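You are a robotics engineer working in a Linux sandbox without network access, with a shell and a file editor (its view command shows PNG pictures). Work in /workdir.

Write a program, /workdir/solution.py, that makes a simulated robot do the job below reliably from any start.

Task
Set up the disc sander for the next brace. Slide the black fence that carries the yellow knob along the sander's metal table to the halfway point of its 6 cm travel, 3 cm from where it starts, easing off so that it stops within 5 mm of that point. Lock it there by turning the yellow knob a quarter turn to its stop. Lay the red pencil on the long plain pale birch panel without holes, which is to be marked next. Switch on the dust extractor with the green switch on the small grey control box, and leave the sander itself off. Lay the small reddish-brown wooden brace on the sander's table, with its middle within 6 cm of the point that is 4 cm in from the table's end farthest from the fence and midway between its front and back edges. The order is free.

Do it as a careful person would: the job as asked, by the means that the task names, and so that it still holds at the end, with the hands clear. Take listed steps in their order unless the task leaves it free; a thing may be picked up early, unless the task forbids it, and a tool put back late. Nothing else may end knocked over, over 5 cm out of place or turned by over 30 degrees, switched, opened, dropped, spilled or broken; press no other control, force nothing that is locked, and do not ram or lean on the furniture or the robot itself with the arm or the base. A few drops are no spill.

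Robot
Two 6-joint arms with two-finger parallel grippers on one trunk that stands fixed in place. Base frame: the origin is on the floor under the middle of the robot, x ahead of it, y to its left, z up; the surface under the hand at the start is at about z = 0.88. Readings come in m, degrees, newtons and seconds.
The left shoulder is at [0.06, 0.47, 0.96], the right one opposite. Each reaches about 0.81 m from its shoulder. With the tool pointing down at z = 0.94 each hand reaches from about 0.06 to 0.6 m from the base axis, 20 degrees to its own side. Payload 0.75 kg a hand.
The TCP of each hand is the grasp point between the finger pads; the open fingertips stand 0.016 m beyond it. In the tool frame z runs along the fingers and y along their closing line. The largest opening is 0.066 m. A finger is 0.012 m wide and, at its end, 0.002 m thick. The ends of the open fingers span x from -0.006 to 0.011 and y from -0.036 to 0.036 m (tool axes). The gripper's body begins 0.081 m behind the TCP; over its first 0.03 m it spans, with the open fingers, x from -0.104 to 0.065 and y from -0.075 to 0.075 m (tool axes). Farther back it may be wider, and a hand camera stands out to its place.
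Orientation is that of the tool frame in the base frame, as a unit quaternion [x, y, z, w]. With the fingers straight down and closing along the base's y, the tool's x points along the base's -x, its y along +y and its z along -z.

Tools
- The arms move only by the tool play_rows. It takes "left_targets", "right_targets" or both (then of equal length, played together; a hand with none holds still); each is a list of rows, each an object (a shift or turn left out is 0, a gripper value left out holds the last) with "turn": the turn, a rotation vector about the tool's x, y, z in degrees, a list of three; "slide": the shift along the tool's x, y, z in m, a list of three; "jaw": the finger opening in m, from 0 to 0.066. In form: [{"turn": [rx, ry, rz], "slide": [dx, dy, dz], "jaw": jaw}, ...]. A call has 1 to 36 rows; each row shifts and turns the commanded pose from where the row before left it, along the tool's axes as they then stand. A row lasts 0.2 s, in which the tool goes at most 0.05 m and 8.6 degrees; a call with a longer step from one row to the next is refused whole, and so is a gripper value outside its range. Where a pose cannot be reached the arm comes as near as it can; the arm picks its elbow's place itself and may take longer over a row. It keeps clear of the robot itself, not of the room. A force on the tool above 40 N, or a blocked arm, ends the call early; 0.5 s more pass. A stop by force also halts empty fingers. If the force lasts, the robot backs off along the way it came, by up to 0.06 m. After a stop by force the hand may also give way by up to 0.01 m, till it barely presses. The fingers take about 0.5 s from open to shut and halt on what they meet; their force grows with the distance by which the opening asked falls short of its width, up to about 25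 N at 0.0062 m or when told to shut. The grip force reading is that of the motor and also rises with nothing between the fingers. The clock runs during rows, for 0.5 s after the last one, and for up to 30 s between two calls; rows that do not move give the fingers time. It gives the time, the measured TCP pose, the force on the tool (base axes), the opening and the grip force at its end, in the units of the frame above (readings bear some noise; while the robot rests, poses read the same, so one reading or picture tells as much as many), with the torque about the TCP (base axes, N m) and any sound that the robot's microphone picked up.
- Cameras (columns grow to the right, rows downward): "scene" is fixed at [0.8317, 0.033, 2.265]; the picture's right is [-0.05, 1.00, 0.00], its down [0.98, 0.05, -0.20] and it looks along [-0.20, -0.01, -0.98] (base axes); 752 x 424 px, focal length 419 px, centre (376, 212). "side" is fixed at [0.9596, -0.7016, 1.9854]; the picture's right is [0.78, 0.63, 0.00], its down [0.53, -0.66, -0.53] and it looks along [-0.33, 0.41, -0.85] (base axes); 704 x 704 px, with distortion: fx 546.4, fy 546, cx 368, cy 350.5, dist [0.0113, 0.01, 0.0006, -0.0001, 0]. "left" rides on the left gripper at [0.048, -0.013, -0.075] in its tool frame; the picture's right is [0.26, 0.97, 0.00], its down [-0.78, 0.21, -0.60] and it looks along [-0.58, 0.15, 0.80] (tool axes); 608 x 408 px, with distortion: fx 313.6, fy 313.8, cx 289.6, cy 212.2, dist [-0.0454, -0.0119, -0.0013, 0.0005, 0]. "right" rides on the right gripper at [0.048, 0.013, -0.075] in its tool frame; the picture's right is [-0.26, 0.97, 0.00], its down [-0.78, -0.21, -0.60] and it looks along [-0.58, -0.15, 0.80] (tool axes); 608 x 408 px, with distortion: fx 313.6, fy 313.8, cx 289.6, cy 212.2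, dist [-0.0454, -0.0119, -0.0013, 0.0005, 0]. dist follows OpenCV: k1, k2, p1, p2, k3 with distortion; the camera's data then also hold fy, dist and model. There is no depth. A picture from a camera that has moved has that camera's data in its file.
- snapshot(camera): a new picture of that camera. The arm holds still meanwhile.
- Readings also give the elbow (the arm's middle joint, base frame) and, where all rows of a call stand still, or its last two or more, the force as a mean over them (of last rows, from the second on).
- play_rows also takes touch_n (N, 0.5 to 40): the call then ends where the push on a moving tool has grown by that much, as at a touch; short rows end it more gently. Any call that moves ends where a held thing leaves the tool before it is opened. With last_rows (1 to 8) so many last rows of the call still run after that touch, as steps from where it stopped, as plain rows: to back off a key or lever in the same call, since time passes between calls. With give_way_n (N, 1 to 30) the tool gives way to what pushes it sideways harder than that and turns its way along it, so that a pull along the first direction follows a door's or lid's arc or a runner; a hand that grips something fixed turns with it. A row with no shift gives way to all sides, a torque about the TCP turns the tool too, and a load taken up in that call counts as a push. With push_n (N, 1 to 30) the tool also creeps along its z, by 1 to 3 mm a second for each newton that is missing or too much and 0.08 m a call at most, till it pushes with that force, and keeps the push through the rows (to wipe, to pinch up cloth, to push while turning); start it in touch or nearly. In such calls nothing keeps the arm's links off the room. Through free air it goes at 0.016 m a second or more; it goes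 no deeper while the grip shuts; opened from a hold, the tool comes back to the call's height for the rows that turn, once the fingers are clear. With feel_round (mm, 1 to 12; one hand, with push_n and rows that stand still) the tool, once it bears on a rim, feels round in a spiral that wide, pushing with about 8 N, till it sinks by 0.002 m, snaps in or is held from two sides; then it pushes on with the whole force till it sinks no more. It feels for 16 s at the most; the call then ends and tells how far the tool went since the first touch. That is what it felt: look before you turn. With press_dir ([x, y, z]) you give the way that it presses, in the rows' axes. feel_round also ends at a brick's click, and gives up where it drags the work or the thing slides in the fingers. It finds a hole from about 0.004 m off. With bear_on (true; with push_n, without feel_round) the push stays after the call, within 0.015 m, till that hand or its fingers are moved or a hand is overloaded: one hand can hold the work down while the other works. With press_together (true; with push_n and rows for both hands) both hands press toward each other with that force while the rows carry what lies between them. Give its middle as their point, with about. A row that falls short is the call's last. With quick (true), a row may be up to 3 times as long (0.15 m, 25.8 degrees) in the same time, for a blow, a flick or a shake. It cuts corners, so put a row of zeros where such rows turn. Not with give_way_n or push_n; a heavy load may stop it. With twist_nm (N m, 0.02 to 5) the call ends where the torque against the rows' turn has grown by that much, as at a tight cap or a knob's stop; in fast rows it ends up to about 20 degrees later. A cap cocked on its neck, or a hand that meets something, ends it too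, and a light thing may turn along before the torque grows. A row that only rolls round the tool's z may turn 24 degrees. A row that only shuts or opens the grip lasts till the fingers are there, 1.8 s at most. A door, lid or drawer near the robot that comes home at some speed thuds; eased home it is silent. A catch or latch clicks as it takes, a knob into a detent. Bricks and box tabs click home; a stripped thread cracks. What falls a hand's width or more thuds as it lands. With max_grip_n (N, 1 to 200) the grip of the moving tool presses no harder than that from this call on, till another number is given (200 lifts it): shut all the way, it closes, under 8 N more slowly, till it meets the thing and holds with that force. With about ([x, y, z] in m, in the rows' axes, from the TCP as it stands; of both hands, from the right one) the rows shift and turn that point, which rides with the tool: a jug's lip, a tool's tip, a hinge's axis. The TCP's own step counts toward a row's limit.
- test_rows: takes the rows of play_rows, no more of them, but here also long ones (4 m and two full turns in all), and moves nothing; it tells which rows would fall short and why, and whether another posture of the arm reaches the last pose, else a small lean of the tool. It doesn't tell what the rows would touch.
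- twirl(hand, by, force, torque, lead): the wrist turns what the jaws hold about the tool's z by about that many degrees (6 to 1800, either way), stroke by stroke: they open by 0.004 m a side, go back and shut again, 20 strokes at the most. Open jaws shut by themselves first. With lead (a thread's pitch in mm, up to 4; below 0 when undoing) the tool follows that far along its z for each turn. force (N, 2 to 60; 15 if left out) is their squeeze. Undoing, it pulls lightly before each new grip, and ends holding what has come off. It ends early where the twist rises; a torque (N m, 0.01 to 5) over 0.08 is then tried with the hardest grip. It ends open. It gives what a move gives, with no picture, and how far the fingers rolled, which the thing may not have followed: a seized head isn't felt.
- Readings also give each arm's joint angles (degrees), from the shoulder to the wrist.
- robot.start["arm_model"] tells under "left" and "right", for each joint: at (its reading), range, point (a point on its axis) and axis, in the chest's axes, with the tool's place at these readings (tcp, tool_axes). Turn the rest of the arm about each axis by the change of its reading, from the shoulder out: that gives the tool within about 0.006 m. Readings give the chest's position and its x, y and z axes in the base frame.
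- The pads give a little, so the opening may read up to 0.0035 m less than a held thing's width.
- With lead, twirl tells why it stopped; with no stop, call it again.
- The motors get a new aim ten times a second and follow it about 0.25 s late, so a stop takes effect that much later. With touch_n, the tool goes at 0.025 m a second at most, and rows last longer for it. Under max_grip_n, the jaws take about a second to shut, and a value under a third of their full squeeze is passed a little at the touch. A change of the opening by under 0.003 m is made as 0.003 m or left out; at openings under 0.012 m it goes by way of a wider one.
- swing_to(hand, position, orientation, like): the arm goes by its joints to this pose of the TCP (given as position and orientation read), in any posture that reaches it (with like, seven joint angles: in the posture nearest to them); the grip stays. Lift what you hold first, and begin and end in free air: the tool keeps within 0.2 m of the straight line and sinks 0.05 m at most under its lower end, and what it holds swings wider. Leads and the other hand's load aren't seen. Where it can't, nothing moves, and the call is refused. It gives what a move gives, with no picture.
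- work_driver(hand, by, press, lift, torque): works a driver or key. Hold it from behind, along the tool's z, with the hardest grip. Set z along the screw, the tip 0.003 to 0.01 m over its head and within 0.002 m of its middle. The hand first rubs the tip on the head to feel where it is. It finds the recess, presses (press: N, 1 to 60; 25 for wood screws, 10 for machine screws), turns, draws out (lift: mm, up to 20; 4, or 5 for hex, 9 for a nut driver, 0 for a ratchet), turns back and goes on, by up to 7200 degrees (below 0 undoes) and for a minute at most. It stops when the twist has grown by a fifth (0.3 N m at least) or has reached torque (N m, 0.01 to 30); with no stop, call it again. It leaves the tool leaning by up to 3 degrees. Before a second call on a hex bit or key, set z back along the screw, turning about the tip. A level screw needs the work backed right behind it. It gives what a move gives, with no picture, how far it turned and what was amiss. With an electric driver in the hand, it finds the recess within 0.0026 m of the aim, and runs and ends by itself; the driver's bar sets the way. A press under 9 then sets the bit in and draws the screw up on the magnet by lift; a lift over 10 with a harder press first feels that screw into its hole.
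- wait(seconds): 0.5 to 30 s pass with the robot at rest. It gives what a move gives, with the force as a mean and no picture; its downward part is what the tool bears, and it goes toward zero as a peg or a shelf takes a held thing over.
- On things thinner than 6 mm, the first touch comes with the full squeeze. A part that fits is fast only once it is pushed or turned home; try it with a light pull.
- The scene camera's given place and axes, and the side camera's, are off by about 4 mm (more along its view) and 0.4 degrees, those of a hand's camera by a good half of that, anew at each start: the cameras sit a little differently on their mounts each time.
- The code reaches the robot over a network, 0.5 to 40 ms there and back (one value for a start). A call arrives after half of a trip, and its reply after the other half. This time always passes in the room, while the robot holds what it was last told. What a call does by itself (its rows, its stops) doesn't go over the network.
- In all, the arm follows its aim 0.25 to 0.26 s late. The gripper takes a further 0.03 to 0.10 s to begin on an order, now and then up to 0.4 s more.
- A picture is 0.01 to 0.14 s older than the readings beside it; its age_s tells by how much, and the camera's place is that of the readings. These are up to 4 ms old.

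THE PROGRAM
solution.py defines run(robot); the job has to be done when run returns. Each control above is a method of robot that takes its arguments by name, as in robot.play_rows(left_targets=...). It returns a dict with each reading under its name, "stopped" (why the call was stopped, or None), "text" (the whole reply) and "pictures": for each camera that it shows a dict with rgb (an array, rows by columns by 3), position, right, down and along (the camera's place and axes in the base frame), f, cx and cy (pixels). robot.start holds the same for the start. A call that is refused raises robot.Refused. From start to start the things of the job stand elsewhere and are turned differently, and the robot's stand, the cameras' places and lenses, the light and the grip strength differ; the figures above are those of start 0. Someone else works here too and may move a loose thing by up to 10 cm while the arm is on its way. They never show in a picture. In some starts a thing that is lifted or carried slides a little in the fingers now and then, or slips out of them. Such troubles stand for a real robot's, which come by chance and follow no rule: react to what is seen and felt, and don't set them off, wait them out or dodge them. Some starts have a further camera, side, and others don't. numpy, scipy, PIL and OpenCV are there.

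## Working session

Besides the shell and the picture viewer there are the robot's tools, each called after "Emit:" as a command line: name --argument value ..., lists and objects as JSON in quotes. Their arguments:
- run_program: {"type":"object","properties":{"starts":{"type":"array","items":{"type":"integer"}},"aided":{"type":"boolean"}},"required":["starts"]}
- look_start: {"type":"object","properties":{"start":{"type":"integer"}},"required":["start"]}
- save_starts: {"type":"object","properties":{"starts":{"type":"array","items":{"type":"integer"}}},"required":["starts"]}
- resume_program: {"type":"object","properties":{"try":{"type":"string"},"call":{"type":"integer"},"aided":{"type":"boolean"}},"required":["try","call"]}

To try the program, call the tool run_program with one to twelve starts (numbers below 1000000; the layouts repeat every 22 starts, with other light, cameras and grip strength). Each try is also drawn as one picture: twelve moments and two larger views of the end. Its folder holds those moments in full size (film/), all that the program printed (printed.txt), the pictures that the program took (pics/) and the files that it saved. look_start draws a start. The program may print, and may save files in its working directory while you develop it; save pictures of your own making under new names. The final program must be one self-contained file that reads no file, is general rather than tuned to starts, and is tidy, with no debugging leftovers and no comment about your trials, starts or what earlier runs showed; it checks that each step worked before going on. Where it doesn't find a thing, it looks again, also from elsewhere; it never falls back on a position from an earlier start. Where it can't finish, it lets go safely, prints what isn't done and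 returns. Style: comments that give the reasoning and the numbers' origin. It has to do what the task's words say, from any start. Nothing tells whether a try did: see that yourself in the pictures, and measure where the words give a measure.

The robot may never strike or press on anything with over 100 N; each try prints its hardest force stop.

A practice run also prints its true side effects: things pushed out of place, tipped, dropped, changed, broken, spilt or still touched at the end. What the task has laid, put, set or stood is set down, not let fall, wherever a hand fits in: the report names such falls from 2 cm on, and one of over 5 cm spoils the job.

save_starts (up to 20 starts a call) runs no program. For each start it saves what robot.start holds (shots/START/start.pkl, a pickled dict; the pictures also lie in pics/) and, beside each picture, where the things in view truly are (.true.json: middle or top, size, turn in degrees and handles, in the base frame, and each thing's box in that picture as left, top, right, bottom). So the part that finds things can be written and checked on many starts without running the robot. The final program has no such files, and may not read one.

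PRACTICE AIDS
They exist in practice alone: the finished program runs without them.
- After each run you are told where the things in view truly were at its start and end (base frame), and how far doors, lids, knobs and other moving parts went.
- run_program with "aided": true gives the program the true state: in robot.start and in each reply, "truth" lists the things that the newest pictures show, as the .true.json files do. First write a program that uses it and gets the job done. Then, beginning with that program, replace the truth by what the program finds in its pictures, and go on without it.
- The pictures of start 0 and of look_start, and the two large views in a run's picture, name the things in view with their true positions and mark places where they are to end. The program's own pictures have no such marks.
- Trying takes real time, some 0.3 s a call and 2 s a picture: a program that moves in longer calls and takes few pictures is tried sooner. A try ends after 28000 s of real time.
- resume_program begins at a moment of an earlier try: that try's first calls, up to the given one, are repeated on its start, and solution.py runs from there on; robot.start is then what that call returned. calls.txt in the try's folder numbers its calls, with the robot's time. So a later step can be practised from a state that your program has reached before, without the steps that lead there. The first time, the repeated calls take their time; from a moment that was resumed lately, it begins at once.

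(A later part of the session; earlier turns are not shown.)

Emit:
run_program --starts '[0,1,2,3,5,6,7,8]' --aided true

```text
start 0: the program ran to its end; ended at 160 s after 96 calls; force stops 0; side effects: fence lock was not taken as far as it goes; picture: runs/021_start0/film.png
truly, at the start (base frame, m): sander fence middle [0.496, 0.048, 1.072], slid to 0.0 (shut 0.0, open 0.06); fence lock middle [0.483, 0.049, 1.098], turned to 0.0 degrees (shut 0.0, open 90.0); pencil middle [0.369, -0.256, 0.884], turned -103.0 degrees; birch back panel middle [0.816, -0.345, 0.884], turned -1.0 degrees; extractor switch middle [0.607, 0.27, 0.957], turned to -22.0 degrees (shut -22.0, open 22.0); hardwood brace middle [0.45, -0.27, 0.895], turned -90.0 degrees; sander table top [0.493, -0.065, 1.062], turned -90.0 degrees; tape measure middle [0.3, -0.5, 0.913], turned -90.0 degrees
truly, at the end (base frame, m): sander fence middle [0.496, 0.048, 1.072], slid to 0.0 (shut 0.0, open 0.06); fence lock middle [0.483, 0.049, 1.098], turned to 0.0 degrees (shut 0.0, open 90.0); pencil middle [0.579, -0.334, 0.893], turned -106.0 degrees; birch back panel middle [0.816, -0.345, 0.884], turned -2.0 degrees; extractor switch middle [0.607, 0.27, 0.957], turned to -22.0 degrees (shut -22.0, open 22.0); hardwood brace middle [0.489, -0.074, 1.077], turned -120.0 degrees; sander table top [0.493, -0.065, 1.062], turned -90.0 degrees; tape measure middle [0.3, -0.5, 0.913], turned -90.0 degrees
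truly, parts that move: sander fence slides from 0 (shut) to 60 (open) mm: 0 at the start, 0 to 0 on the way, 0 at the end; fence lock turns from 0 (shut) to 90 (open) degrees: 0 at the start, 0 to 0 on the way, 0 at the end; extractor switch turns from -22 (shut) to 22 (open) degrees: -22 at the start, -22 to -22 on the way, -22 at the end; sander switch turns from -22 (shut) to 22 (open) degrees: -22 at the start, -22 to -22 on the way, -22 at the end; sanding disc turns from 0 (shut) to 360 (open) degrees: -0 at the start, -0 to -0 on the way, -0 at the end
DROP
Carrying the pencil: the right arm was stopped: simulated slip
Trying to lay the pencil on the birch panel: the pencil slipped out of the fingers
DROP
Carrying the brace: the right arm was stopped: simulated slip
Trying to lay the brace on the sander's table: the brace slipped out of the fingers

start 1: the program ran to its end; ended at 209 s after 119 calls; force stops 0; side effects: blank on the floor; blank was dropped, not set down; fence lock was not taken as far as it goes; picture: runs/021_start1/film.png
truly, at the start (base frame, m): sander fence middle [0.496, 0.048, 1.072], slid to 0.0 (shut 0.0, open 0.06); fence lock middle [0.483, 0.049, 1.098], turned to 0.0 degrees (shut 0.0, open 90.0); pencil middle [0.365, -0.255, 0.884], turned -24.0 degrees; birch back panel middle [0.816, -0.345, 0.884], turned -1.0 degrees; extractor switch middle [0.607, 0.27, 0.957], turned to -22.0 degrees (shut -22.0, open 22.0); hardwood brace middle [0.432, -0.367, 0.895], turned -88.0 degrees; sander table top [0.493, -0.065, 1.062], turned -90.0 degrees; tape measure middle [0.3, -0.5, 0.913], turned -90.0 degrees
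truly, at the end (base frame, m): sander fence middle [0.496, 0.048, 1.072], slid to 0.0 (shut 0.0, open 0.06); fence lock middle [0.483, 0.049, 1.098], turned to 0.0 degrees (shut 0.0, open 90.0); pencil middle [0.578, -0.339, 0.893], turned -77.0 degrees; birch back panel middle [0.816, -0.345, 0.884], turned -1.0 degrees; extractor switch middle [0.607, 0.27, 0.957], turned to -22.0 degrees (shut -22.0, open 22.0); hardwood brace middle [-0.001, -0.419, 0.015], turned -149.0 degrees; sander table top [0.493, -0.065, 1.062], turned -90.0 degrees; tape measure middle [0.3, -0.5, 0.913], turned -90.0 degrees
truly, parts that move: sander fence slides from 0 (shut) to 60 (open) mm: 0 at the start, 0 to 0 on the way, 0 at the end; fence lock turns from 0 (shut) to 90 (open) degrees: 0 at the start, 0 to 0 on the way, 0 at the end; extractor switch turns from -22 (shut) to 22 (open) degrees: -22 at the start, -22 to -22 on the way, -22 at the end; sander switch turns from -22 (shut) to 22 (open) degrees: -22 at the start, -22 to -22 on the way, -22 at the end; sanding disc turns from 0 (shut) to 360 (open) degrees: -0 at the start, -0 to -0 on the way, -0 at the end; blast gate slides from 0 (shut) to 70 (open) mm: 0 at the start, 0 to 0 on the way, 0 at the end
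DROP
Carrying the pencil: the right arm was stopped: simulated slip
Trying to lay the pencil on the birch panel: the pencil slipped out of the fingers
DROP
Carrying the brace: the right arm was stopped: simulated slip
Trying to lay the brace on the sander's table: the brace slipped out of the fingers
Trying to lay the brace on the sander's table: the brace does not show where it should be
Trying to lay the brace on the sander's table: no grip on the brace is within reach
Trying to lay the brace on the sander's table: no grip on the brace is within reach
Trying to lay the brace on the sander's table: no grip on the brace is within reach
Trying to lay the brace on the sander's table: no grip on the brace is within reach
Not done: lay the brace on the sander's table

start 2: the program ran to its end; ended at 169 s after 99 calls; force stops 0; side effects: fence lock was not taken as far as it goes; picture: runs/021_start2/film.png
truly, at the start (base frame, m): sander fence middle [0.496, -0.002, 1.072], slid to 0.0 (shut 0.0, open 0.06); fence lock middle [0.483, -0.001, 1.098], turned to 0.0 degrees (shut 0.0, open 90.0); pencil middle [0.37, -0.371, 0.884], turned -102.0 degrees; birch back panel middle [0.816, -0.395, 0.884], turned -1.0 degrees; extractor switch middle [0.607, 0.22, 0.957], turned to -22.0 degrees (shut -22.0, open 22.0); hardwood brace middle [0.432, -0.346, 0.895], turned 100.0 degrees; sander table top [0.493, -0.115, 1.062], turned -90.0 degrees; tape measure middle [0.3, -0.55, 0.913], turned -90.0 degrees
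truly, at the end (base frame, m): sander fence middle [0.496, -0.002, 1.072], slid to 0.0 (shut 0.0, open 0.06); fence lock middle [0.483, -0.001, 1.098], turned to 0.0 degrees (shut 0.0, open 90.0); pencil middle [0.576, -0.384, 0.893], turned -106.0 degrees; birch back panel middle [0.816, -0.395, 0.884], turned -2.0 degrees; extractor switch middle [0.607, 0.22, 0.957], turned to -22.0 degrees (shut -22.0, open 22.0); hardwood brace middle [0.487, -0.128, 1.077], turned 62.0 degrees; sander table top [0.493, -0.115, 1.062], turned -90.0 degrees; tape measure middle [0.3, -0.55, 0.913], turned -90.0 degrees
truly, parts that move: sander fence slides from 0 (shut) to 60 (open) mm: 0 at the start, 0 to 0 on the way, 0 at the end; fence lock turns from 0 (shut) to 90 (open) degrees: 0 at the start, 0 to 0 on the way, 0 at the end; extractor switch turns from -22 (shut) to 22 (open) degrees: -22 at the start, -22 to -22 on the way, -22 at the end; sanding disc turns from 0 (shut) to 360 (open) degrees: -0 at the start, -0 to -0 on the way, -0 at the end; sander switch turns from -22 (shut) to 22 (open) degrees: -22 at the start, -22 to -22 on the way, -22 at the end
DROP
Carrying the pencil: the right arm was stopped: simulated slip
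Trying to lay the pencil on the birch panel: the pencil slipped out of the fingers
DROP
Carrying the brace: the right arm was stopped: simulated slip
Trying to lay the brace on the sander's table: the brace slipped out of the fingers

start 3: the program ran to its end; ended at 212 s after 112 calls; force stops 0; side effects: fence lock was not taken as far as it goes; picture: runs/021_start3/film.png
truly, at the start (base frame, m): sander fence middle [0.496, -0.002, 1.072], slid to 0.0 (shut 0.0, open 0.06); fence lock middle [0.483, -0.001, 1.098], turned to 0.0 degrees (shut 0.0, open 90.0); pencil middle [0.331, -0.169, 0.884], turned 18.0 degrees; birch back panel middle [0.816, -0.395, 0.884], turned -1.0 degrees; hardwood brace middle [0.44, -0.426, 0.895], turned -6.0 degrees; sander table top [0.493, -0.115, 1.062], turned -90.0 degrees; tape measure middle [0.3, -0.55, 0.913], turned -90.0 degrees
truly, at the end (base frame, m): sander fence middle [0.496, -0.002, 1.072], slid to 0.0 (shut 0.0, open 0.06); fence lock middle [0.483, -0.001, 1.098], turned to 0.0 degrees (shut 0.0, open 90.0); pencil middle [0.57, -0.38, 0.893], turned -76.0 degrees; birch back panel middle [0.819, -0.394, 0.884], turned -2.0 degrees; hardwood brace middle [0.488, -0.137, 1.077], turned 61.0 degrees; sander table top [0.493, -0.115, 1.062], turned -90.0 degrees; tape measure middle [0.3, -0.55, 0.913], turned -90.0 degrees
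truly, parts that move: sander fence slides from 0 (shut) to 60 (open) mm: 0 at the start, 0 to 0 on the way, 0 at the end; fence lock turns from 0 (shut) to 90 (open) degrees: 0 at the start, 0 to 0 on the way, 0 at the end; sander switch turns from -22 (shut) to 22 (open) degrees: -22 at the start, -22 to -22 on the way, -22 at the end; blast gate slides from 0 (shut) to 70 (open) mm: 0 at the start, 0 to 0 on the way, 0 at the end; extractor switch turns from -22 (shut) to 22 (open) degrees: -22 at the start, -22 to -22 on the way, -22 at the end; sanding disc turns from 0 (shut) to 360 (open) degrees: -0 at the start, -0 to -0 on the way, -0 at the end
DROP
Carrying the pencil: the right arm was stopped: simulated slip
Trying to lay the pencil on the birch panel: the pencil slipped out of the fingers
DROP
Carrying the brace: the right arm was stopped: simulated slip
Trying to lay the brace on the sander's table: the brace slipped out of the fingers

start 5: the program ran to its end; ended at 209 s after 117 calls; force stops 0; side effects: fence lock was not taken as far as it goes; picture: runs/021_start5/film.png
truly, at the start (base frame, m): sander fence middle [0.496, -0.002, 1.072], slid to 0.0 (shut 0.0, open 0.06); fence lock middle [0.483, -0.001, 1.098], turned to 0.0 degrees (shut 0.0, open 90.0); pencil middle [0.286, -0.307, 0.884], turned 82.0 degrees; birch back panel middle [0.816, -0.395, 0.884], turned -1.0 degrees; extractor switch middle [0.607, 0.22, 0.957], turned to -22.0 degrees (shut -22.0, open 22.0); hardwood brace middle [0.45, -0.385, 0.895], turned 72.0 degrees; sander table top [0.493, -0.115, 1.062], turned -90.0 degrees; tape measure middle [0.3, -0.55, 0.913], turned -90.0 degrees
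truly, at the end (base frame, m): sander fence middle [0.496, -0.002, 1.072], slid to 0.0 (shut 0.0, open 0.06); fence lock middle [0.483, -0.001, 1.098], turned to 0.0 degrees (shut 0.0, open 90.0); pencil middle [0.572, -0.394, 0.893], turned 73.0 degrees; birch back panel middle [0.816, -0.395, 0.884], turned -2.0 degrees; extractor switch middle [0.607, 0.22, 0.957], turned to -22.0 degrees (shut -22.0, open 22.0); hardwood brace middle [0.489, -0.131, 1.077], turned 61.0 degrees; sander table top [0.493, -0.115, 1.062], turned -90.0 degrees; tape measure middle [0.3, -0.55, 0.913], turned -90.0 degrees
truly, parts that move: sander fence slides from 0 (shut) to 60 (open) mm: 0 at the start, 0 to 0 on the way, 0 at the end; fence lock turns from 0 (shut) to 90 (open) degrees: 0 at the start, 0 to 0 on the way, 0 at the end; extractor switch turns from -22 (shut) to 22 (open) degrees: -22 at the start, -22 to -22 on the way, -22 at the end; sander switch turns from -22 (shut) to 22 (open) degrees: -22 at the start, -22 to -22 on the way, -22 at the end; sanding disc turns from 0 (shut) to 360 (open) degrees: -0 at the start, -0 to -0 on the way, -0 at the end
DROP
Carrying the pencil: the right arm was stopped: simulated slip
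Trying to lay the pencil on the birch panel: the pencil slipped out of the fingers
DROP
Carrying the brace: the right arm was stopped: simulated slip
Trying to lay the brace on the sander's table: the brace slipped out of the fingers
Carrying the brace: the right arm was stopped: stopped in row 8 (right hand): the held thing left the tool; the commanded pose is now the measured one
Trying to lay the brace on the sander's table: the brace slipped out of the fingers

start 6: the program ran to its end; ended at 207 s after 112 calls; force stops 0; side effects: fence lock was not taken as far as it goes; picture: runs/021_start6/film.png
truly, at the start (base frame, m): sander fence middle [0.496, -0.002, 1.072], slid to 0.0 (shut 0.0, open 0.06); fence lock middle [0.483, -0.001, 1.098], turned to 0.0 degrees (shut 0.0, open 90.0); pencil middle [0.313, -0.199, 0.884], turned -153.0 degrees; birch back panel middle [0.816, -0.395, 0.884], turned -1.0 degrees; extractor switch middle [0.607, 0.22, 0.957], turned to -22.0 degrees (shut -22.0, open 22.0); hardwood brace middle [0.435, -0.41, 0.895], turned -69.0 degrees; sander table top [0.493, -0.115, 1.062], turned -90.0 degrees; tape measure middle [0.3, -0.55, 0.913], turned -90.0 degrees
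truly, at the end (base frame, m): sander fence middle [0.496, -0.002, 1.072], slid to 0.0 (shut 0.0, open 0.06); fence lock middle [0.483, -0.001, 1.098], turned to 0.0 degrees (shut 0.0, open 90.0); pencil middle [0.576, -0.396, 0.893], turned 104.0 degrees; birch back panel middle [0.816, -0.395, 0.884], turned -2.0 degrees; extractor switch middle [0.607, 0.22, 0.957], turned to -22.0 degrees (shut -22.0, open 22.0); hardwood brace middle [0.483, -0.144, 1.077], turned -121.0 degrees; sander table top [0.493, -0.115, 1.062], turned -90.0 degrees; tape measure middle [0.3, -0.55, 0.913], turned -90.0 degrees
truly, parts that move: sander fence slides from 0 (shut) to 60 (open) mm: 0 at the start, 0 to 0 on the way, 0 at the end; fence lock turns from 0 (shut) to 90 (open) degrees: 0 at the start, 0 to 0 on the way, 0 at the end; extractor switch turns from -22 (shut) to 22 (open) degrees: -22 at the start, -22 to -22 on the way, -22 at the end; sander switch turns from -22 (shut) to 22 (open) degrees: -22 at the start, -22 to -22 on the way, -22 at the end; sanding disc turns from 0 (shut) to 360 (open) degrees: -0 at the start, -0 to -0 on the way, -0 at the end
DROP
Carrying the pencil: the right arm was stopped: simulated slip
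Trying to lay the pencil on the birch panel: the pencil slipped out of the fingers
DROP
Carrying the brace: the right arm was stopped: simulated slip
Trying to lay the brace on the sander's table: the brace slipped out of the fingers

start 7: the program ran to its end; ended at 177 s after 103 calls; force stops 0; side effects: fence lock was not taken as far as it goes; picture: runs/021_start7/film.png
truly, at the start (base frame, m): sander fence middle [0.496, -0.002, 1.072], slid to 0.0 (shut 0.0, open 0.06); fence lock middle [0.483, -0.001, 1.098], turned to 0.0 degrees (shut 0.0, open 90.0); pencil middle [0.301, -0.354, 0.884], turned -95.0 degrees; birch back panel middle [0.816, -0.395, 0.884], turned -1.0 degrees; extractor switch middle [0.607, 0.22, 0.957], turned to -22.0 degrees (shut -22.0, open 22.0); hardwood brace middle [0.43, -0.416, 0.895], turned 49.0 degrees; sander table top [0.493, -0.115, 1.062], turned -90.0 degrees; tape measure middle [0.3, -0.55, 0.913], turned -90.0 degrees
truly, at the end (base frame, m): sander fence middle [0.496, -0.002, 1.072], slid to 0.0 (shut 0.0, open 0.06); fence lock middle [0.483, -0.001, 1.098], turned to 0.0 degrees (shut 0.0, open 90.0); pencil middle [0.577, -0.38, 0.893], turned -107.0 degrees; birch back panel middle [0.82, -0.395, 0.884], turned -1.0 degrees; extractor switch middle [0.607, 0.22, 0.957], turned to -22.0 degrees (shut -22.0, open 22.0); hardwood brace middle [0.488, -0.145, 1.077], turned 61.0 degrees; sander table top [0.493, -0.115, 1.062], turned -90.0 degrees; tape measure middle [0.3, -0.55, 0.913], turned -90.0 degrees
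truly, parts that move: sander fence slides from 0 (shut) to 60 (open) mm: 0 at the start, 0 to 0 on the way, 0 at the end; fence lock turns from 0 (shut) to 90 (open) degrees: 0 at the start, 0 to 0 on the way, 0 at the end; extractor switch turns from -22 (shut) to 22 (open) degrees: -22 at the start, -22 to -22 on the way, -22 at the end; sander switch turns from -22 (shut) to 22 (open) degrees: -22 at the start, -22 to -22 on the way, -22 at the end; sanding disc turns from 0 (shut) to 360 (open) degrees: -0 at the start, -0 to -0 on the way, -0 at the end
DROP
Carrying the pencil: the right arm was stopped: simulated slip
Trying to lay the pencil on the birch panel: the pencil slipped out of the fingers
DROP
Carrying the brace: the right arm was stopped: simulated slip
Trying to lay the brace on the sander's table: the brace slipped out of the fingers

start 8: the program ran to its end; ended at 189 s after 104 calls; force stops 1, the hardest at 43 N; side effects: fence lock was not taken as far as it goes; picture: runs/021_start8/film.png
truly, at the start (base frame, m): sander fence middle [0.496, 0.048, 1.072], slid to 0.0 (shut 0.0, open 0.06); fence lock middle [0.483, 0.049, 1.098], turned to 0.0 degrees (shut 0.0, open 90.0); pencil middle [0.31, -0.356, 0.884], turned 50.0 degrees; birch back panel middle [0.816, -0.345, 0.884], turned -1.0 degrees; extractor switch middle [0.607, 0.27, 0.957], turned to -22.0 degrees (shut -22.0, open 22.0); hardwood brace middle [0.476, -0.355, 0.895], turned 96.0 degrees; sander table top [0.493, -0.065, 1.062], turned -90.0 degrees; tape measure middle [0.3, -0.5, 0.913], turned -90.0 degrees
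truly, at the end (base frame, m): sander fence middle [0.496, 0.048, 1.072], slid to 0.0 (shut 0.0, open 0.06); fence lock middle [0.483, 0.049, 1.098], turned to 0.0 degrees (shut 0.0, open 90.0); pencil middle [0.575, -0.346, 0.893], turned 73.0 degrees; birch back panel middle [0.816, -0.345, 0.884], turned -2.0 degrees; extractor switch middle [0.607, 0.27, 0.957], turned to -22.0 degrees (shut -22.0, open 22.0); hardwood brace middle [0.488, -0.082, 1.077], turned 61.0 degrees; sander table top [0.493, -0.065, 1.062], turned -90.0 degrees; tape measure middle [0.3, -0.5, 0.913], turned -90.0 degrees
truly, parts that move: sander fence slides from 0 (shut) to 60 (open) mm: 0 at the start, 0 to 0 on the way, 0 at the end; fence lock turns from 0 (shut) to 90 (open) degrees: 0 at the start, 0 to 0 on the way, 0 at the end; extractor switch turns from -22 (shut) to 22 (open) degrees: -22 at the start, -22 to -22 on the way, -22 at the end; sander switch turns from -22 (shut) to 22 (open) degrees: -22 at the start, -22 to -22 on the way, -22 at the end; sanding disc turns from 0 (shut) to 360 (open) degrees: -0 at the start, -0 to -0 on the way, -0 at the end
DROP
Carrying the pencil: the right arm was stopped: simulated slip
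Trying to lay the pencil on the birch panel: the pencil slipped out of the fingers
Trying to lay the pencil on the birch panel: the right arm was stopped: stopped in row 7 (right hand): the force on the tool passed its limit at 43 N (the readings are fr
DROP
Carrying the brace: the right arm was stopped: simulated slip
Trying to lay the brace on the sander's table: the brace slipped out of the fingers
ANCHOR
```

```bash
cd /workdir/runs; for d in 021_*; do echo == $d; grep -A14 -h '^DROP' $d/log.txt | grep -E '^DROP|^#[0-9]+ r (bra|pen)' | cut -c1-170; done; grep -B12 -A8 '43 N' 021_start8/log.txt | cut -c1-210 | head -40
```

```text
== 021_start0
DROP pencil 3 at [0.3561, -0.2658, 0.9679]
#5 r pen ok q [0.9 0.9 0.9 0.9] sup [0.9] u 0.4 [ 357.1 -282.2  883.9] [75.8] d [-12.1  -5.6   0.6]  true [0.356, -0.265, 0.884] -103.0
#6 r pen ok q [0.9  0.9  0.9  0.78] sup [0.9] u 0.2 [ 357.1 -282.2  883.9] [75.7] d [-0.1 -0.1 -0.4]  true [0.356, -0.265, 0.884] -103.0
DROP brace 3 at [0.4617, -0.2457, 1.1008]
#12 r bra ok q [0.83 0.83 0.83 0.83] sup [0.83] u 0.5 [ 444.1 -273.6  895. ] [-80.] d [ 3.8  0.2 -2.3]  true [0.444, -0.262, 0.895] -79.0
#13 r bra ok q [0.79 0.79 0.79 0.68] sup [0.79] u 0.9 [ 444.6 -274.1  895.1] [-79.8] d [ 0.5  0.4 -0.9]  true [0.444, -0.262, 0.895] -79.0
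== 021_start1
DROP pencil 3 at [0.4153, -0.267, 0.9241]
#5 r pen ok q [0.83 0.83 0.83 0.83] sup [0.83] u 0.5 [ 379.9 -277.9  883.8] [-28.8] d [-8.5 -1.3  1.2]  true [0.37, -0.265, 0.884] -27.0
#6 r pen ok q [0.88 0.88 0.88 0.88] sup [0.88] u 0.3 [ 379.5 -277.7  883.9] [-29.1] d [-0.4 -0.7 -0.7]  true [0.37, -0.265, 0.884] -27.0
DROP brace 10 at [0.2866, -0.3471, 1.1358]
== 021_start2
DROP pencil 2 at [0.3523, -0.3737, 0.9636]
#5 r pen ok q [0.89 0.89 0.89 0.89] sup [0.89] u 0.3 [ 351.  -381.9  883.9] [77.4] d [-2.4 -2.   0.5]  true [0.352, -0.376, 0.884] -102.0
#6 r pen ok q [0.89 0.89 0.89 0.79] sup [0.89] u 0.4 [ 350.7 -381.7  883.9] [77.3] d [-0.5 -0.2 -0.3]  true [0.352, -0.376, 0.884] -102.0
DROP brace 4 at [0.4443, -0.318, 1.1098]
#12 r bra ok q [0.89 0.89 0.89 0.89] sup [0.89] u 0.9 [ 426.2 -337.1  895.1] [-72.5] d [-0.   6.9  0.2]  true [0.427, -0.338, 0.895] 106.0
#13 r bra ok q [0.86 0.85 0.85 0.85] sup [0.86] u 1.0 [ 426.6 -337.1  895.1] [-72.5] d [-0.3 -0.8 -0.8]  true [0.427, -0.338, 0.895] 106.0
== 021_start3
DROP pencil 0 at [0.3211, -0.176, 0.9281]
#5 r pen ok q [0.87 0.87 0.87 0.87] sup [0.88] u 1.0 [ 313.  -176.9  883.7] [18.5] d [-4.7 -0.7  3.2]  true [0.322, -0.177, 0.884] 18.0
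#6 r pen ok q [0.01 0.01 0.01 0.79] sup [0.79] u 1.4 [ 261.3 -140.   883.5] [19.9] d [37.4 52.1  3.4]  true [0.324, -0.104, 0.884] 20.0
DROP brace 4 at [0.4517, -0.3763, 1.0652]
#15 r bra ok q [0.81 0.54 0.54 0.54] sup [0.81] u 0.3 [ 430.8 -396.7  895.1] [4.6] d [ 2.7 -0.9 -1.5]  true [0.437, -0.395, 0.895] 4.0
#16 r bra ok q [0.8 0.8 0.8 0.5] sup [0.8] u 1.0 [ 430.9 -396.7  895. ] [4.7] d [-1.2  0.1 -0.1]  true [0.437, -0.395, 0.895] 4.0
== 021_start5
DROP pencil 0 at [0.3538, -0.3432, 0.9612]
#7 r pen ok q [0.91 0.91 0.91 0.91] sup [0.91] u 0.4 [ 348.1 -350.   883.9] [77.6] d [-5.1 -0.7  0.7]  true [0.342, -0.352, 0.884] 79.0
#8 r pen ok q [0.86 0.86 0.86 0.83] sup [0.86] u 0.5 [ 347.6 -349.8  883.9] [77.5] d [-0.8  0.2 -0.1]  true [0.342, -0.352, 0.884] 79.0
DROP brace 5 at [0.4446, -0.3888, 1.0576]
#14 r bra ok q [0.88 0.88 0.88 0.88] sup [0.88] u 0.8 [ 428.3 -379.4  895.1] [-90.7] d [-5.3  3.4  3.4]  true [0.425, -0.375, 0.895] 89.0
#15 r bra ok q [0.89 0.89 0.89 0.7 ] sup [0.89] u 1.0 [ 429.1 -379.7  895.2] [-90.8] d [ 0.3 -0.6 -0.8]  true [0.425, -0.375, 0.895] 89.0
== 021_start6
DROP pencil 0 at [0.3085, -0.1463, 0.9308]
#8 r pen ok q [0.89 0.89 0.89 0.89] sup [0.89] u 0.7 [ 313.  -138.8  883.8] [25.8] d [3.6 2.5 1.6]  true [0.323, -0.139, 0.884] -153.0
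DROP brace 6 at [0.4324, -0.412, 1.0849]
#15 r bra ok q [0.9 0.9 0.9 0.9] sup [0.9] u 0.7 [ 432. -412.  895.] [-77.7] d [ 1.4 -0.4 -0.5]  true [0.433, -0.415, 0.895] -78.0
#16 r bra ok q [0.9  0.9  0.9  0.89] sup [0.9] u 1.3 [ 432.6 -411.8  895.1] [-77.9] d [-0.3 -1.3 -1. ]  true [0.433, -0.415, 0.895] -78.0
== 021_start7
DROP pencil 5 at [0.3506, -0.333, 0.9232]
#8 r pen ok q [0.9  0.9  0.9  0.91] sup [0.91] u 0.4 [ 344.  -336.3  883.9] [85.2] d [ 2.3  6.6 -0.1]  true [0.348, -0.331, 0.884] -95.0
#9 r pen ok q [0.88 0.88 0.88 0.76] sup [0.89] u 1.4 [ 343.9 -336.8  883.8] [85.1] d [-1.6 -0.8  1.1]  true [0.348, -0.331, 0.884] -95.0
DROP brace 4 at [0.4149, -0.421, 1.0298]
#15 r bra ok q [0.85 0.85 0.85 0.85] sup [0.85] u 1.2 [ 416.7 -417.1  895.4] [55.1] d [-4.   2.1 -0.7]  true [0.422, -0.416, 0.895] 54.0
#16 r bra ok q [0.86 0.86 0.86 0.59] sup [0.86] u 1.2 [ 417.5 -417.5  895.4] [54.9] d [-0.4 -1.3 -0.3]  true [0.422, -0.416, 0.895] 54.0
== 021_start8
DROP pencil 2 at [0.3013, -0.3576, 0.9655]
#5 r pen ok q [0.84 0.84 0.84 0.84] sup [0.84] u 0.3 [ 296.1 -362.9  884. ] [50.8] d [-1.9  0.2  0.5]  true [0.293, -0.363, 0.884] 50.0
#6 r pen ok q [0.82 0.82 0.82 0.78] sup [0.82] u 1.2 [ 295.8 -362.7  883.9] [50.2] d [-1.8 -0.8  0.7]  true [0.293, -0.363, 0.884] 50.0
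DROP brace 16 at [0.4782, -0.2369, 1.0357]
#11 r bra ok q [0.86 0.86 0.86 0.86] sup [0.86] u 0.6 [ 445.8 -272.6  894.9] [-65.4] d [ 3.1 -2.3 -1.3]  true [0.446, -0.268, 0.895] 114.0
#12 r bra ok q [0.8 0.8 0.8 0.8] sup [0.81] u 1.2 [ 446.1 -272.5  895.1] [-65.6] d [-0.6 -0.9 -1.1]  true [0.446, -0.268, 0.895] 114.0
   29.8 r swing<travel n4 at [ 300.1 -359.2  969.9] lag [-0.1  1.4  0.9  0.1 -0.3 -0.2] F [ 3.  2. -7.] gap 0.0 simulated slip
Carrying the pencil: the right arm was stopped: simulated slip
   30.5 r grip<carry n1 at [ 300.2 -359.1  970.1] lag [ 0.   0.  -0.1  0.   0.   0. ] F [ 4.  2. -6.] gap 0.0 
Trying to lay the pencil on the birch panel: the pencil slipped out of the fingers
   34.3 r swing<travel n9 at [ 299.8 -473.  1164.2] lag [-1.1  0.2  0.1  0.9  0.  -1.2] F [  1.   1. -10.] gap 0.0658 
   40.8 r swing<travel n12 at [ 539.2 -361.5 1027.8] lag [-0.3  0.5  0.5  0.2  0.4 -0.1] F [-24.  -6.  -8.] gap 0.0658 
#4 r pan ok q [0.87 0.87 0.87] sup [0.87] u 0.4 [ 575.8 -342.9  889.1] [-0.8] d [0.7 0.2 0.1] 
   45.3 r swing<travel n14 at [ 260.3 -405.3 1001.5] lag [-0.1  1.5 -0.2  0.   0.  -0.4] F [13.  2.  5.] gap 0.0658 
#5 r pen ok q [0.84 0.84 0.84 0.84] sup [0.84] u 0.3 [ 296.1 -362.9  884. ] [50.8] d [-1.9  0.2  0.5]  true [0.293, -0.363, 0.884] 50.0
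   48.0 r swing<travel n4 at [ 290.4 -364.6  930.1] lag [-0.2 -0.1 -0.2  0.1  0.6 -0.2] F [ 1. -0.  7.] gap 0.0658 
#6 r pen ok q [0.82 0.82 0.82 0.78] sup [0.82] u 1.2 [ 295.8 -362.7  883.9] [50.2] d [-1.8 -0.8  0.7]  true [0.293, -0.363, 0.884] 50.0
   50.9 r move<lower n5 at [ 297.7 -360.3  910.5] lag [ 0.  -0.  -0.1 -0.1  0.3  0.2] F [ 0. -1.  7.] gap 0.0278 
   53.1 r move<lower n7 at [ 297.4 -360.1  901.3] lag [ 0.1 -1.2 -0.8 -0.2  2.   0.4] F [-4.  1.  2.] gap 0.0276 stopped in row 7 (right hand): the force on the tool passed its limit at 43 N (the readings are f
Trying to lay the pencil on the birch panel: the right arm was stopped: stopped in row 7 (right hand): the force on the tool passed its limit at 43 N (the readings are from after the stop); the commanded pose i
   55.0 r grip<let_go n1 at [ 297.1 -359.9  901.5] lag [-0.1  0.  -0.1  0.3  0.2 -0.3] F [-5. -0. -1.] gap 0.0356 
   56.6 r move<let_go n5 at [ 296.3 -360.7  937. ] lag [-0.1  1.4  0.3  0.  -0.2 -0.2] F [  0.   1. -11.] gap 0.0356 
   59.6 r swing<travel n10 at [ 303.5 -474.6 1158.1] lag [-0.5  0.9  0.9  0.3 -0.5 -0.8] F [  2.   1. -10.] gap 0.0658 
   65.8 r swing<travel n13 at [ 417.3 -162.6 1172. ] lag [-0.2 -0.3  1.4 -0.2  0.1  0.2] F [-13. -10. -11.] gap 0.0658 
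#7 r san ok q [0.77 0.17 0.17] sup [0.78 0.76 0.84] u 1.5 [ 484.    41.1 1099.7] [ 1.9 -0.  -0.8] d [-0.4  2.5  2.6]  true 0.0 true 0.0
   75.8 r swing<travel n26 at [ 483.6 -293.7  994.7] lag [ 0.1  0.5  0.4  0.1  0.1 -0.5] F [-20. -12.  -5.] gap 0.0658 
#8 r bra ok q [0.83 0.83 0.83 0.83] sup [0.85] u 2.3 [ 479.7 -361.3  895.5] [-82.] d [-2.4 -5.5 -6. ]  true [0.476, -0.355, 0.895] 96.0
   78.5 r swing<travel n5 at [ 469.9 -359.7  933.1] lag [ 0.1  2.3 -0.   0.6  0.1 -0.2] F [18. 11. -2.] gap 0.0658 
```

View /workdir/runs/021_start1/film.png

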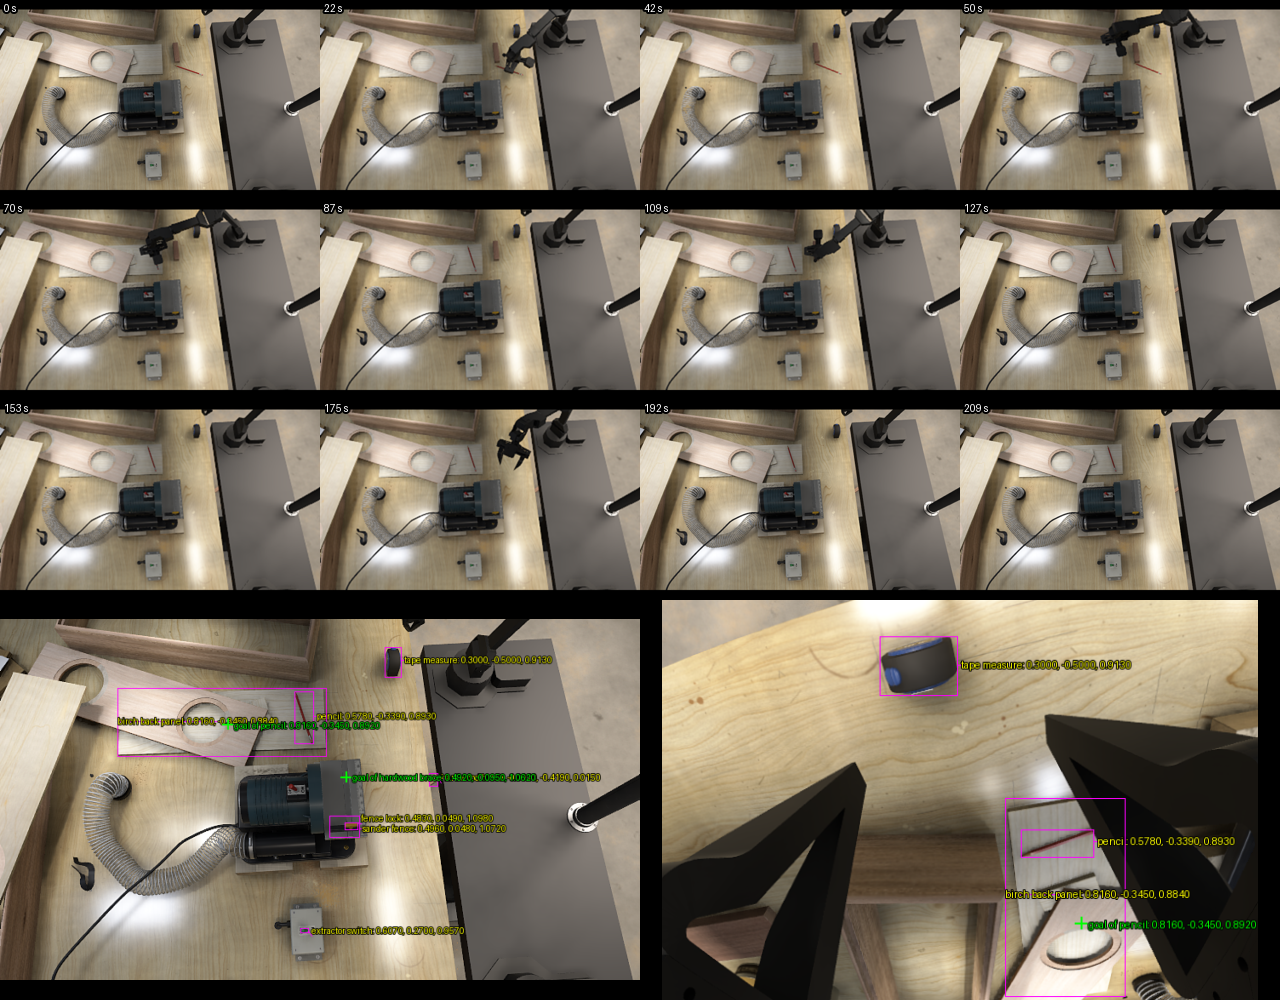

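```bash
cd /workdir/runs; grep -B8 -A30 '^DROP brace' 021_start1/log.txt | cut -c1-170; for d in 016_* 017_* 020_*; do echo -n "$d: "; awk '/grip<pick/{g=1;s=""} g&&/swing<travel/{match($0,/at \[[^]]*\]/); s=s substr($0,RSTART+3,RLENGTH-3)} /move<lower/&&g{g=0; last=s} END{print last}' $d/log.txt; done
```

```text
   106.5 r swing<travel n4 at [ 431.9 -384.7  934.1] lag [ 0.3  2.7 -1.   0.5  0.3 -0.1] F [15. 10. -1.] gap 0.0659 
#10 r bra ok q [0.89 0.89 0.89 0.9 ] sup [0.9] u 1.2 [ 436.7 -389.8  895.5] [-91.5] d [-1.  -1.  -0.8]  true [0.432, -0.38, 0.895] -91.0
   108.8 r move<lower n3 at [ 436.7 -384.7  920.2] lag [ 0.2  0.3 -0.3  0.5  0.2 -0.3] F [2. 2. 6.] gap 0.0522 
   109.7 r settle<move n2 at [ 435.8 -386.7  920.6] lag [ 0.1  0.4  0.4  0.6 -0.5 -0.3] F [-7. -3.  0.] gap 0.0522 
   110.6 r settle<move n2 at [ 435.6 -387.   922.9] lag [-0.   0.4  0.7  0.6 -0.3 -0.3] F [-13.  -7.  -1.] gap 0.0522 
   112.5 r move<lower n7 at [ 436.4 -385.5  902.8] lag [-0.1  0.4 -0.4  0.5  0.4 -0.3] F [1. 1. 6.] gap 0.0522 
   114.0 r grip<pick n1 at [ 436.2 -385.6  902.5] lag [-0.1  0.3 -0.2  0.4  0.2 -0.2] F [1. 1. 7.] gap 0.0289 
   115.8 r move<carry n6 at [ 425.7 -388.8  927.3] lag [-0.2  2.4  0.5 -0.1 -0.1  0.3] F [ -0.  -2. -11.] gap 0.0289  held [ 9. -6.  3.]
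DROP brace 10 at [0.2866, -0.3471, 1.1358]
   119.9 r swing<travel n15 at [ 292.5 -355.5 1137. ] lag [ 0.2  4.5  1.2 -2.  -2.   0.2] F [ 2.  3. -4.] gap 0.0 simulated slip heard: thud, thud
Carrying the brace: the right arm was stopped: simulated slip
   120.6 r grip<carry n1 at [ 292.5 -355.5 1137.2] lag [ 0.1 -0.1  0.  -0.1 -0.1  0. ] F [ 2.  3. -4.] gap 0.0 
Trying to lay the brace on the sander's table: the brace slipped out of the fingers
   126.5 r swing<travel n23 at [ 301.7 -477.7 1161.6] lag [-1.2  0.1  0.   0.9  0.  -0.6] F [ 1.  2. -9.] gap 0.0659 
   130.4 l swing<travel n7 at [ 278.   344.8 1158.3] lag [-0.4  0.2  0.2 -0.2  0.4  0. ] F [-7.  5. -8.] gap 0.0659 
#11 l bra NO q [0.07 0.34 0.34 0.47] sup [0.49] u 2.1 [363.2 294.9 895. ] [0.] d [0. 0. 0.]  true [-0.001, -0.419, 0.015] -149.0
   133.5 l swing<travel n6 at [ 389.7  280.7 1157. ] lag [-0.2  0.5 -0.1  0.2  0.5 -0.2] F [-15.   9. -14.] gap 0.0659 
#12 l bra NO q [0.4  0.5  0.5  0.55] sup [0.56] u 1.5 [475.8 229.9 895. ] [0.] d [0. 0. 0.]  true [-0.001, -0.419, 0.015] -149.0
   137.1 l swing<travel n8 at [ 311.2  472.3 1156.4] lag [-0.2  1.2 -0.2  0.   0.8 -0.3] F [12. -1.  9.] gap 0.0659 
#13 l bra NO q [0.41 0.19 0.19 0.49] sup [0.52] u 3.3 [410.1 469.9 895. ] [0.] d [0. 0. 0.]  true [-0.001, -0.419, 0.015] -149.0
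   140.1 l swing<travel n6 at [ 437.2  468.  1155.7] lag [ 0.2 -0.3  1.3 -0.3 -0.1  0.3] F [-17.   2. -14.] gap 0.0659 
#14 l bra NO q [0.4  0.14 0.15 0.44] sup [0.44] u 0.9 [540.1 469.9 895. ] [0.] d [0. 0. 0.]  true [-0.001, -0.419, 0.015] -149.0
   145.0 l swing<travel n13 at [ 186.1  251.2 1155.6] lag [-0.2  1.3 -0.1 -0.2  0.5  0.1] F [ 6. -8.  9.] gap 0.0659 
#15 l bra NO q [0.2  0.09 0.09 0.53] sup [0.54] u 1.5 [235.1 166.8 895. ] [0.] d [0. 0. 0.]  true [-0.001, -0.419, 0.015] -149.0
   148.2 l swing<travel n6 at [ 250.1  141.1 1154.3] lag [-0.   0.2  0.9  0.  -0.2  0.2] F [ -7.  15. -14.] gap 0.0659 
#16 l bra NO q [ 0.21 -0.   -0.01  0.3 ] sup [0.31] u 2.0 [300.1  54.2 895. ] [0.] d [0. 0. 0.]  true [-0.001, -0.419, 0.015] -149.0
   153.0 l swing<travel n13 at [ 302.5  468.3 1153. ] lag [ 0.4  1.   0.2 -0.   0.2  0.1] F [11. -0. 10.] gap 0.0659 
   155.1 r swing<travel n7 at [ 278.5 -345.3 1157.3] lag [-0.2  0.2  0.5  0.   0.1  0.1] F [-4. -4. -4.] gap 0.0659 
#17 r bra NO q [ 0.06 -0.05 -0.03  0.37] sup [0.37] u 0.4 [ 363.2 -295.1  895. ] [0.] d [0. 0. 0.]  true [-0.001, -0.419, 0.015] -149.0
   158.2 r swing<travel n6 at [ 389.4 -279.4 1155.2] lag [ 0.   0.3  0.5  0.1 -0.1  0.1] F [-15.  -8. -15.] gap 0.0659 
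#18 r bra NO q [ 0.24 -0.49 -0.49  0.43] sup [0.43] u 0.6 [ 475.8 -230.1  895. ] [0.] d [0. 0. 0.]  true [-0.001, -0.419, 0.015] -149.0
   162.0 r swing<travel n8 at [ 313.1 -468.6 1155.9] lag [ 0.8  1.3 -0.2 -0.2  0.3  0.4] F [11.  2. 10.] gap 0.0659 
#19 r bra NO q [ 0.03 -0.03 -0.04  0.27] sup [0.27] u 0.5 [ 410.1 -470.1  895. ] [0.] d [0. 0. 0.]  true [-0.001, -0.419, 0.015] -149.0
   164.9 r swing<travel n6 at [ 439.8 -469.8 1154.3] lag [ 0.2  0.2  0.9 -0.3 -0.2  0.1] F [-18.   1. -15.] gap 0.0659 
#20 r bra NO q [0.35 0.08 0.09 0.38] sup [0.39] u 1.6 [ 540.1 -470.1  895. ] [0.] d [0. 0. 0.]  true [-0.001, -0.419, 0.015] -149.0
   169.7 r swing<travel n13 at [ 186.  -250.5 1156.7] lag [-0.3  1.4 -0.4  0.1  0.5  0.3] F [ 8.  9. 11.] gap 0.0659 
#21 r bra ok q [0.19 0.24 0.25 0.66] sup [0.66] u 0.8 [211.5 -86.5 894.9] [80.7] d [-55.1  60.4   2.5]  true [-0.001, -0.419, 0.015] -149.0
   174.8 r swing<travel n10 at [ 422.3 -163.3 1170.9] lag [ 0.3  0.4  0.5 -0.5  0.5  0.2] F [-12.  -8.  -9.] gap 0.0659 
#22 r san ok q [0.74 0.74 0.74] sup [0.73 0.73 0.83] u 1.2 [ 493.5   35.  1099.8] [ 0.5 -0.1 -1.5] d [-1.6 -1.2 -2.1]  true 0.0 true 0.0
016_start1: [ 423.1 -376.8 1102.6][ 471.8 -103.6 1165.4][ 485.8  -92.8 1117.5]
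016_start10: [ 420.1 -395.1  965.4][ 439.2 -159.9 1165.4][ 468.2 -133.1 1116.5]
016_start12: [ 426.4 -136.4 1237.9][ 484.5  -82.1 1119. ]
016_start3: [ 431.3 -154.4 1165.9][ 462.8 -130.  1114.6]
016_start4: [ 425.4 -282.3 1104.8][ 492.1  -80.2 1115.6]
016_start5: [ 357.4 -431.6 1042.9][ 473.  -135.3 1113.5]
016_start6: [ 419.4 -412.6  964.2][ 439.1 -155.3 1164.4][ 470.6 -129.2 1116.8]
016_start8: [ 423.3 -135.8 1234.9][ 481.   -84.1 1119.6]
017_start11: [ 257.6 -328.6 1155. ][ 472.8 -143.7 1117.8]
017_start13: [ 463.6 -338.3 1101.6][ 490.4  -96.6 1116.3]
017_start15: [ 418.4 -353.5 1103.4][ 488.4 -150.7 1131. ]
017_start17: [ 456.9 -340.7 1103.7][ 479.1 -134.2 1115.2]
017_start18: [ 451.9 -348.  1104.5][ 486.2  -89.7 1115. ]
017_start19: [ 441.  -357.3 1106.1][ 479.7 -142.5 1164.5][ 478.7 -141.9 1117.2]
017_start21: [ 453.4 -220.1 1102.2][ 489.8  -36.4 1115.1]
017_start35: [ 455.3 -277.1 1103.8][ 483.1  -89.8 1114.8]
017_start5: [ 436.1 -393.5 1107.6][ 489.5 -140.1 1116.9]
017_start9: [ 285.8 -377.9 1153.9][ 476.8 -224.8 1117.5]
020_start11: [ 414.9 -402.5 1037.9][ 476.6 -140.6 1115.5]
020_start15: [ 422.1 -354.1 1105.9][ 480.6 -140.4 1167.1][ 479.8 -138.6 1116.6]
020_start4: [ 424.  -285.5 1107.4][ 492.   -84.3 1116.6]
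```

```bash
cd /workdir/runs; for d in 016_* 017_* 020_* 021_*; do echo -n "$d: "; awk '/move<lower/&&/gap 0.02[5-8]/&&!/held/{match($0,/F \[[^]]*\]/); f=substr($0,RSTART+2,RLENGTH-2); match($0,/at \[[^]]*\]/); a=substr($0,RSTART+3,RLENGTH-3); n++; if(n%2==0) printf "%s %s | ", a, f} END{print ""}' $d/log.txt; done; grep -h "force on the tool" 01[6-9]_*/log.txt 02*/log.txt | grep -v ^Try | cut -c1-200
```

```text
016_start1: [ 370.1 -264.8  898.8] [ 4.  2. 22.] | 
016_start10: [ 295.6 -253.9  896.5] [ 2.  4. 19.] | 
016_start12: [ 312.8 -283.9  899.1] [-0.  0. 31.] | 
016_start3: [ 332.2 -168.   899.3] [ 4.  2. 23.] | 
016_start4: [ 265.9 -147.2  899.7] [ 2. -1. 21.] | 
016_start5: [ 290.1 -301.1  898.4] [-2. -0. 31.] | 
016_start6: [ 301.2 -202.1  899.3] [ 1.  0. 26.] | 
016_start8: [ 315.6 -353.6  900.2] [ 2. -3. 35.] | 
017_start11: [ 281.2 -348.9  897.7] [ 1.  1. 28.] | 
017_start13: [ 251.1 -133.9  897.1] [-1.  2. 20.] | 
017_start15: [ 297.4 -331.1  897.2] [ 1.  2. 22.] | 
017_start17: [ 308.4 -415.1  896.6] [ 2. -2. 22.] | 
017_start18: [ 342.  -356.2  897.5] [ 0.  1. 25.] | 
017_start19: 
017_start21: [ 323.3 -208.2  898.6] [ 4. -0. 23.] | 
017_start35: [ 250.3 -134.3  896.6] [ 2.  4. 19.] | 
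017_start5: [ 291.2 -300.8  900.9] [ 2.  0. 33.] | 
017_start9: 
020_start11: [ 281.6 -349.9  897.8] [-1. -1. 28.] | 
020_start15: [ 324.8 -282.1  898.3] [-0. -0. 24.] | 
020_start4: [ 267.7 -148.2  899.9] [ 2. -3. 20.] | 
021_start0: [ 371.6 -268.1  896.6] [ 3.  2. 20.] | [ 357.2 -279.3  896.6] [ 1.  1. 19.] | 
021_start1: [ 371.7 -263.4  899. ] [ 3.  6. 22.] | [ 375.1 -275.   898.5] [ 2.  4. 22.] | 
021_start2: [ 368.8 -372.4  896.6] [ 2. -0. 22.] | [ 352.  -377.6  896.7] [ 5.  2. 21.] | 
021_start3: [ 316.6 -170.   897.6] [ 3.  6. 19.] | [313.2 -86.4 902.4] [ 2.  5. 23.] | 
021_start5: [ 365.6 -335.   900. ] [ 3.  1. 29.] | [ 347.9 -347.4  899.2] [-0. -4. 28.] | 
021_start6: [ 315.9 -135.6  902.8] [ 1.  1. 26.] | [ 310.1 -139.2  902.7] [ 2.  1. 26.] | 
021_start7: [ 354.5 -325.   898.2] [ 0.  1. 23.] | [ 343.5 -341.3  898.9] [-2.  0. 27.] | 
021_start8: [ 315.1 -352.8  900.1] [ 1. -2. 36.] | [ 297.4 -360.1  901.3] [-4.  1.  2.] | [ 299.5 -359.1  900.7] [-2. -0. 33.] | 
   68.5 l settle<move n2 at [ 476.6   31.1 1107.3] lag [-0.2 -0.7  0.3 -1.2  1.6 -0.6] F [-10.  11.  -8.] gap 0.0218 stopped in row 2 (left hand): the force on the tool passed its limit at 40 N (the r
   98.4 l settle<move n2 at [ 477.3   30.6 1107.5] lag [-0.5 -1.   0.9 -0.8  1.  -0.6] F [-5.  4. -1.] gap 0.0227 stopped in row 2 (left hand): the force on the tool passed its limit at 40 N (the read
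   73.0 l switch_on<run n10 at [601.2 226.3 974.1] lag [-1.   5.2 -5.3  0.9  1.6 -1.8] F [-21.  12.  -8.] gap 0.0105 stopped in row 6 (left hand): the force on the tool passed its limit at 40 N (the r
   231.1 r settle<move n2 at [ 490.4 -138.7 1124.7] lag [-2.2 -2.6 -1.4 -0.8 -2.8 -2.7] F [-1.  0. -0.] gap 0.0302 stopped in row 2 (right hand): the force on the tool passed its limit at 40 N (the re
Carrying the brace: the right arm was stopped: stopped in row 2 (right hand): the force on the tool passed its limit at 40 N (the readings are from after the stop); the commanded pose is now the measu
   74.7 l switch_on<run n10 at [607.6 270.2 974. ] lag [-0.8  5.2 -5.4  0.4  1.5 -1. ] F [-23.   9.  -5.] gap 0.0105 stopped in row 6 (left hand): the force on the tool passed its limit at 40 N (the r
   77.0 l switch_on<run n10 at [604.8 273.8 973.8] lag [-0.6  5.1 -5.2  0.   1.6 -0.9] F [-25.   9.  -4.] gap 0.0106 stopped in row 6 (left hand): the force on the tool passed its limit at 40 N (the r
   102.1 l switch_on<run n10 at [604.9 274.4 973.5] lag [-0.8  5.  -5.   0.5  1.4 -1.3] F [-22.   9. -10.] gap 0.0106 stopped in row 6 (left hand): the force on the tool passed its limit at 40 N (the 
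   225.2 l switch_on<run n10 at [605.1 265.8 976. ] lag [-0.5  4.1 -3.9 -0.   0.9 -0.7] F [-22.   8.  -5.] gap 0.0109 stopped in row 6 (left hand): the force on the tool passed its limit at 40 N (the 
   250.9 l switch_on<run n10 at [605.7 265.9 974.2] lag [-0.8  4.5 -4.3  0.7  1.2 -1.3] F [-24.   9.  -7.] gap 0.0109 stopped in row 6 (left hand): the force on the tool passed its limit at 40 N (the 
   276.8 l switch_on<run n10 at [604.8 265.8 975.3] lag [-0.7  3.9 -3.4  0.6  0.3 -1.3] F [-19.   6.  -7.] gap 0.0109 stopped in row 6 (left hand): the force on the tool passed its limit at 40 N (the 
   53.1 r move<lower n7 at [ 297.4 -360.1  901.3] lag [ 0.1 -1.2 -0.8 -0.2  2.   0.4] F [-4.  1.  2.] gap 0.0276 stopped in row 7 (right hand): the force on the tool passed its limit at 43 N (the read
```

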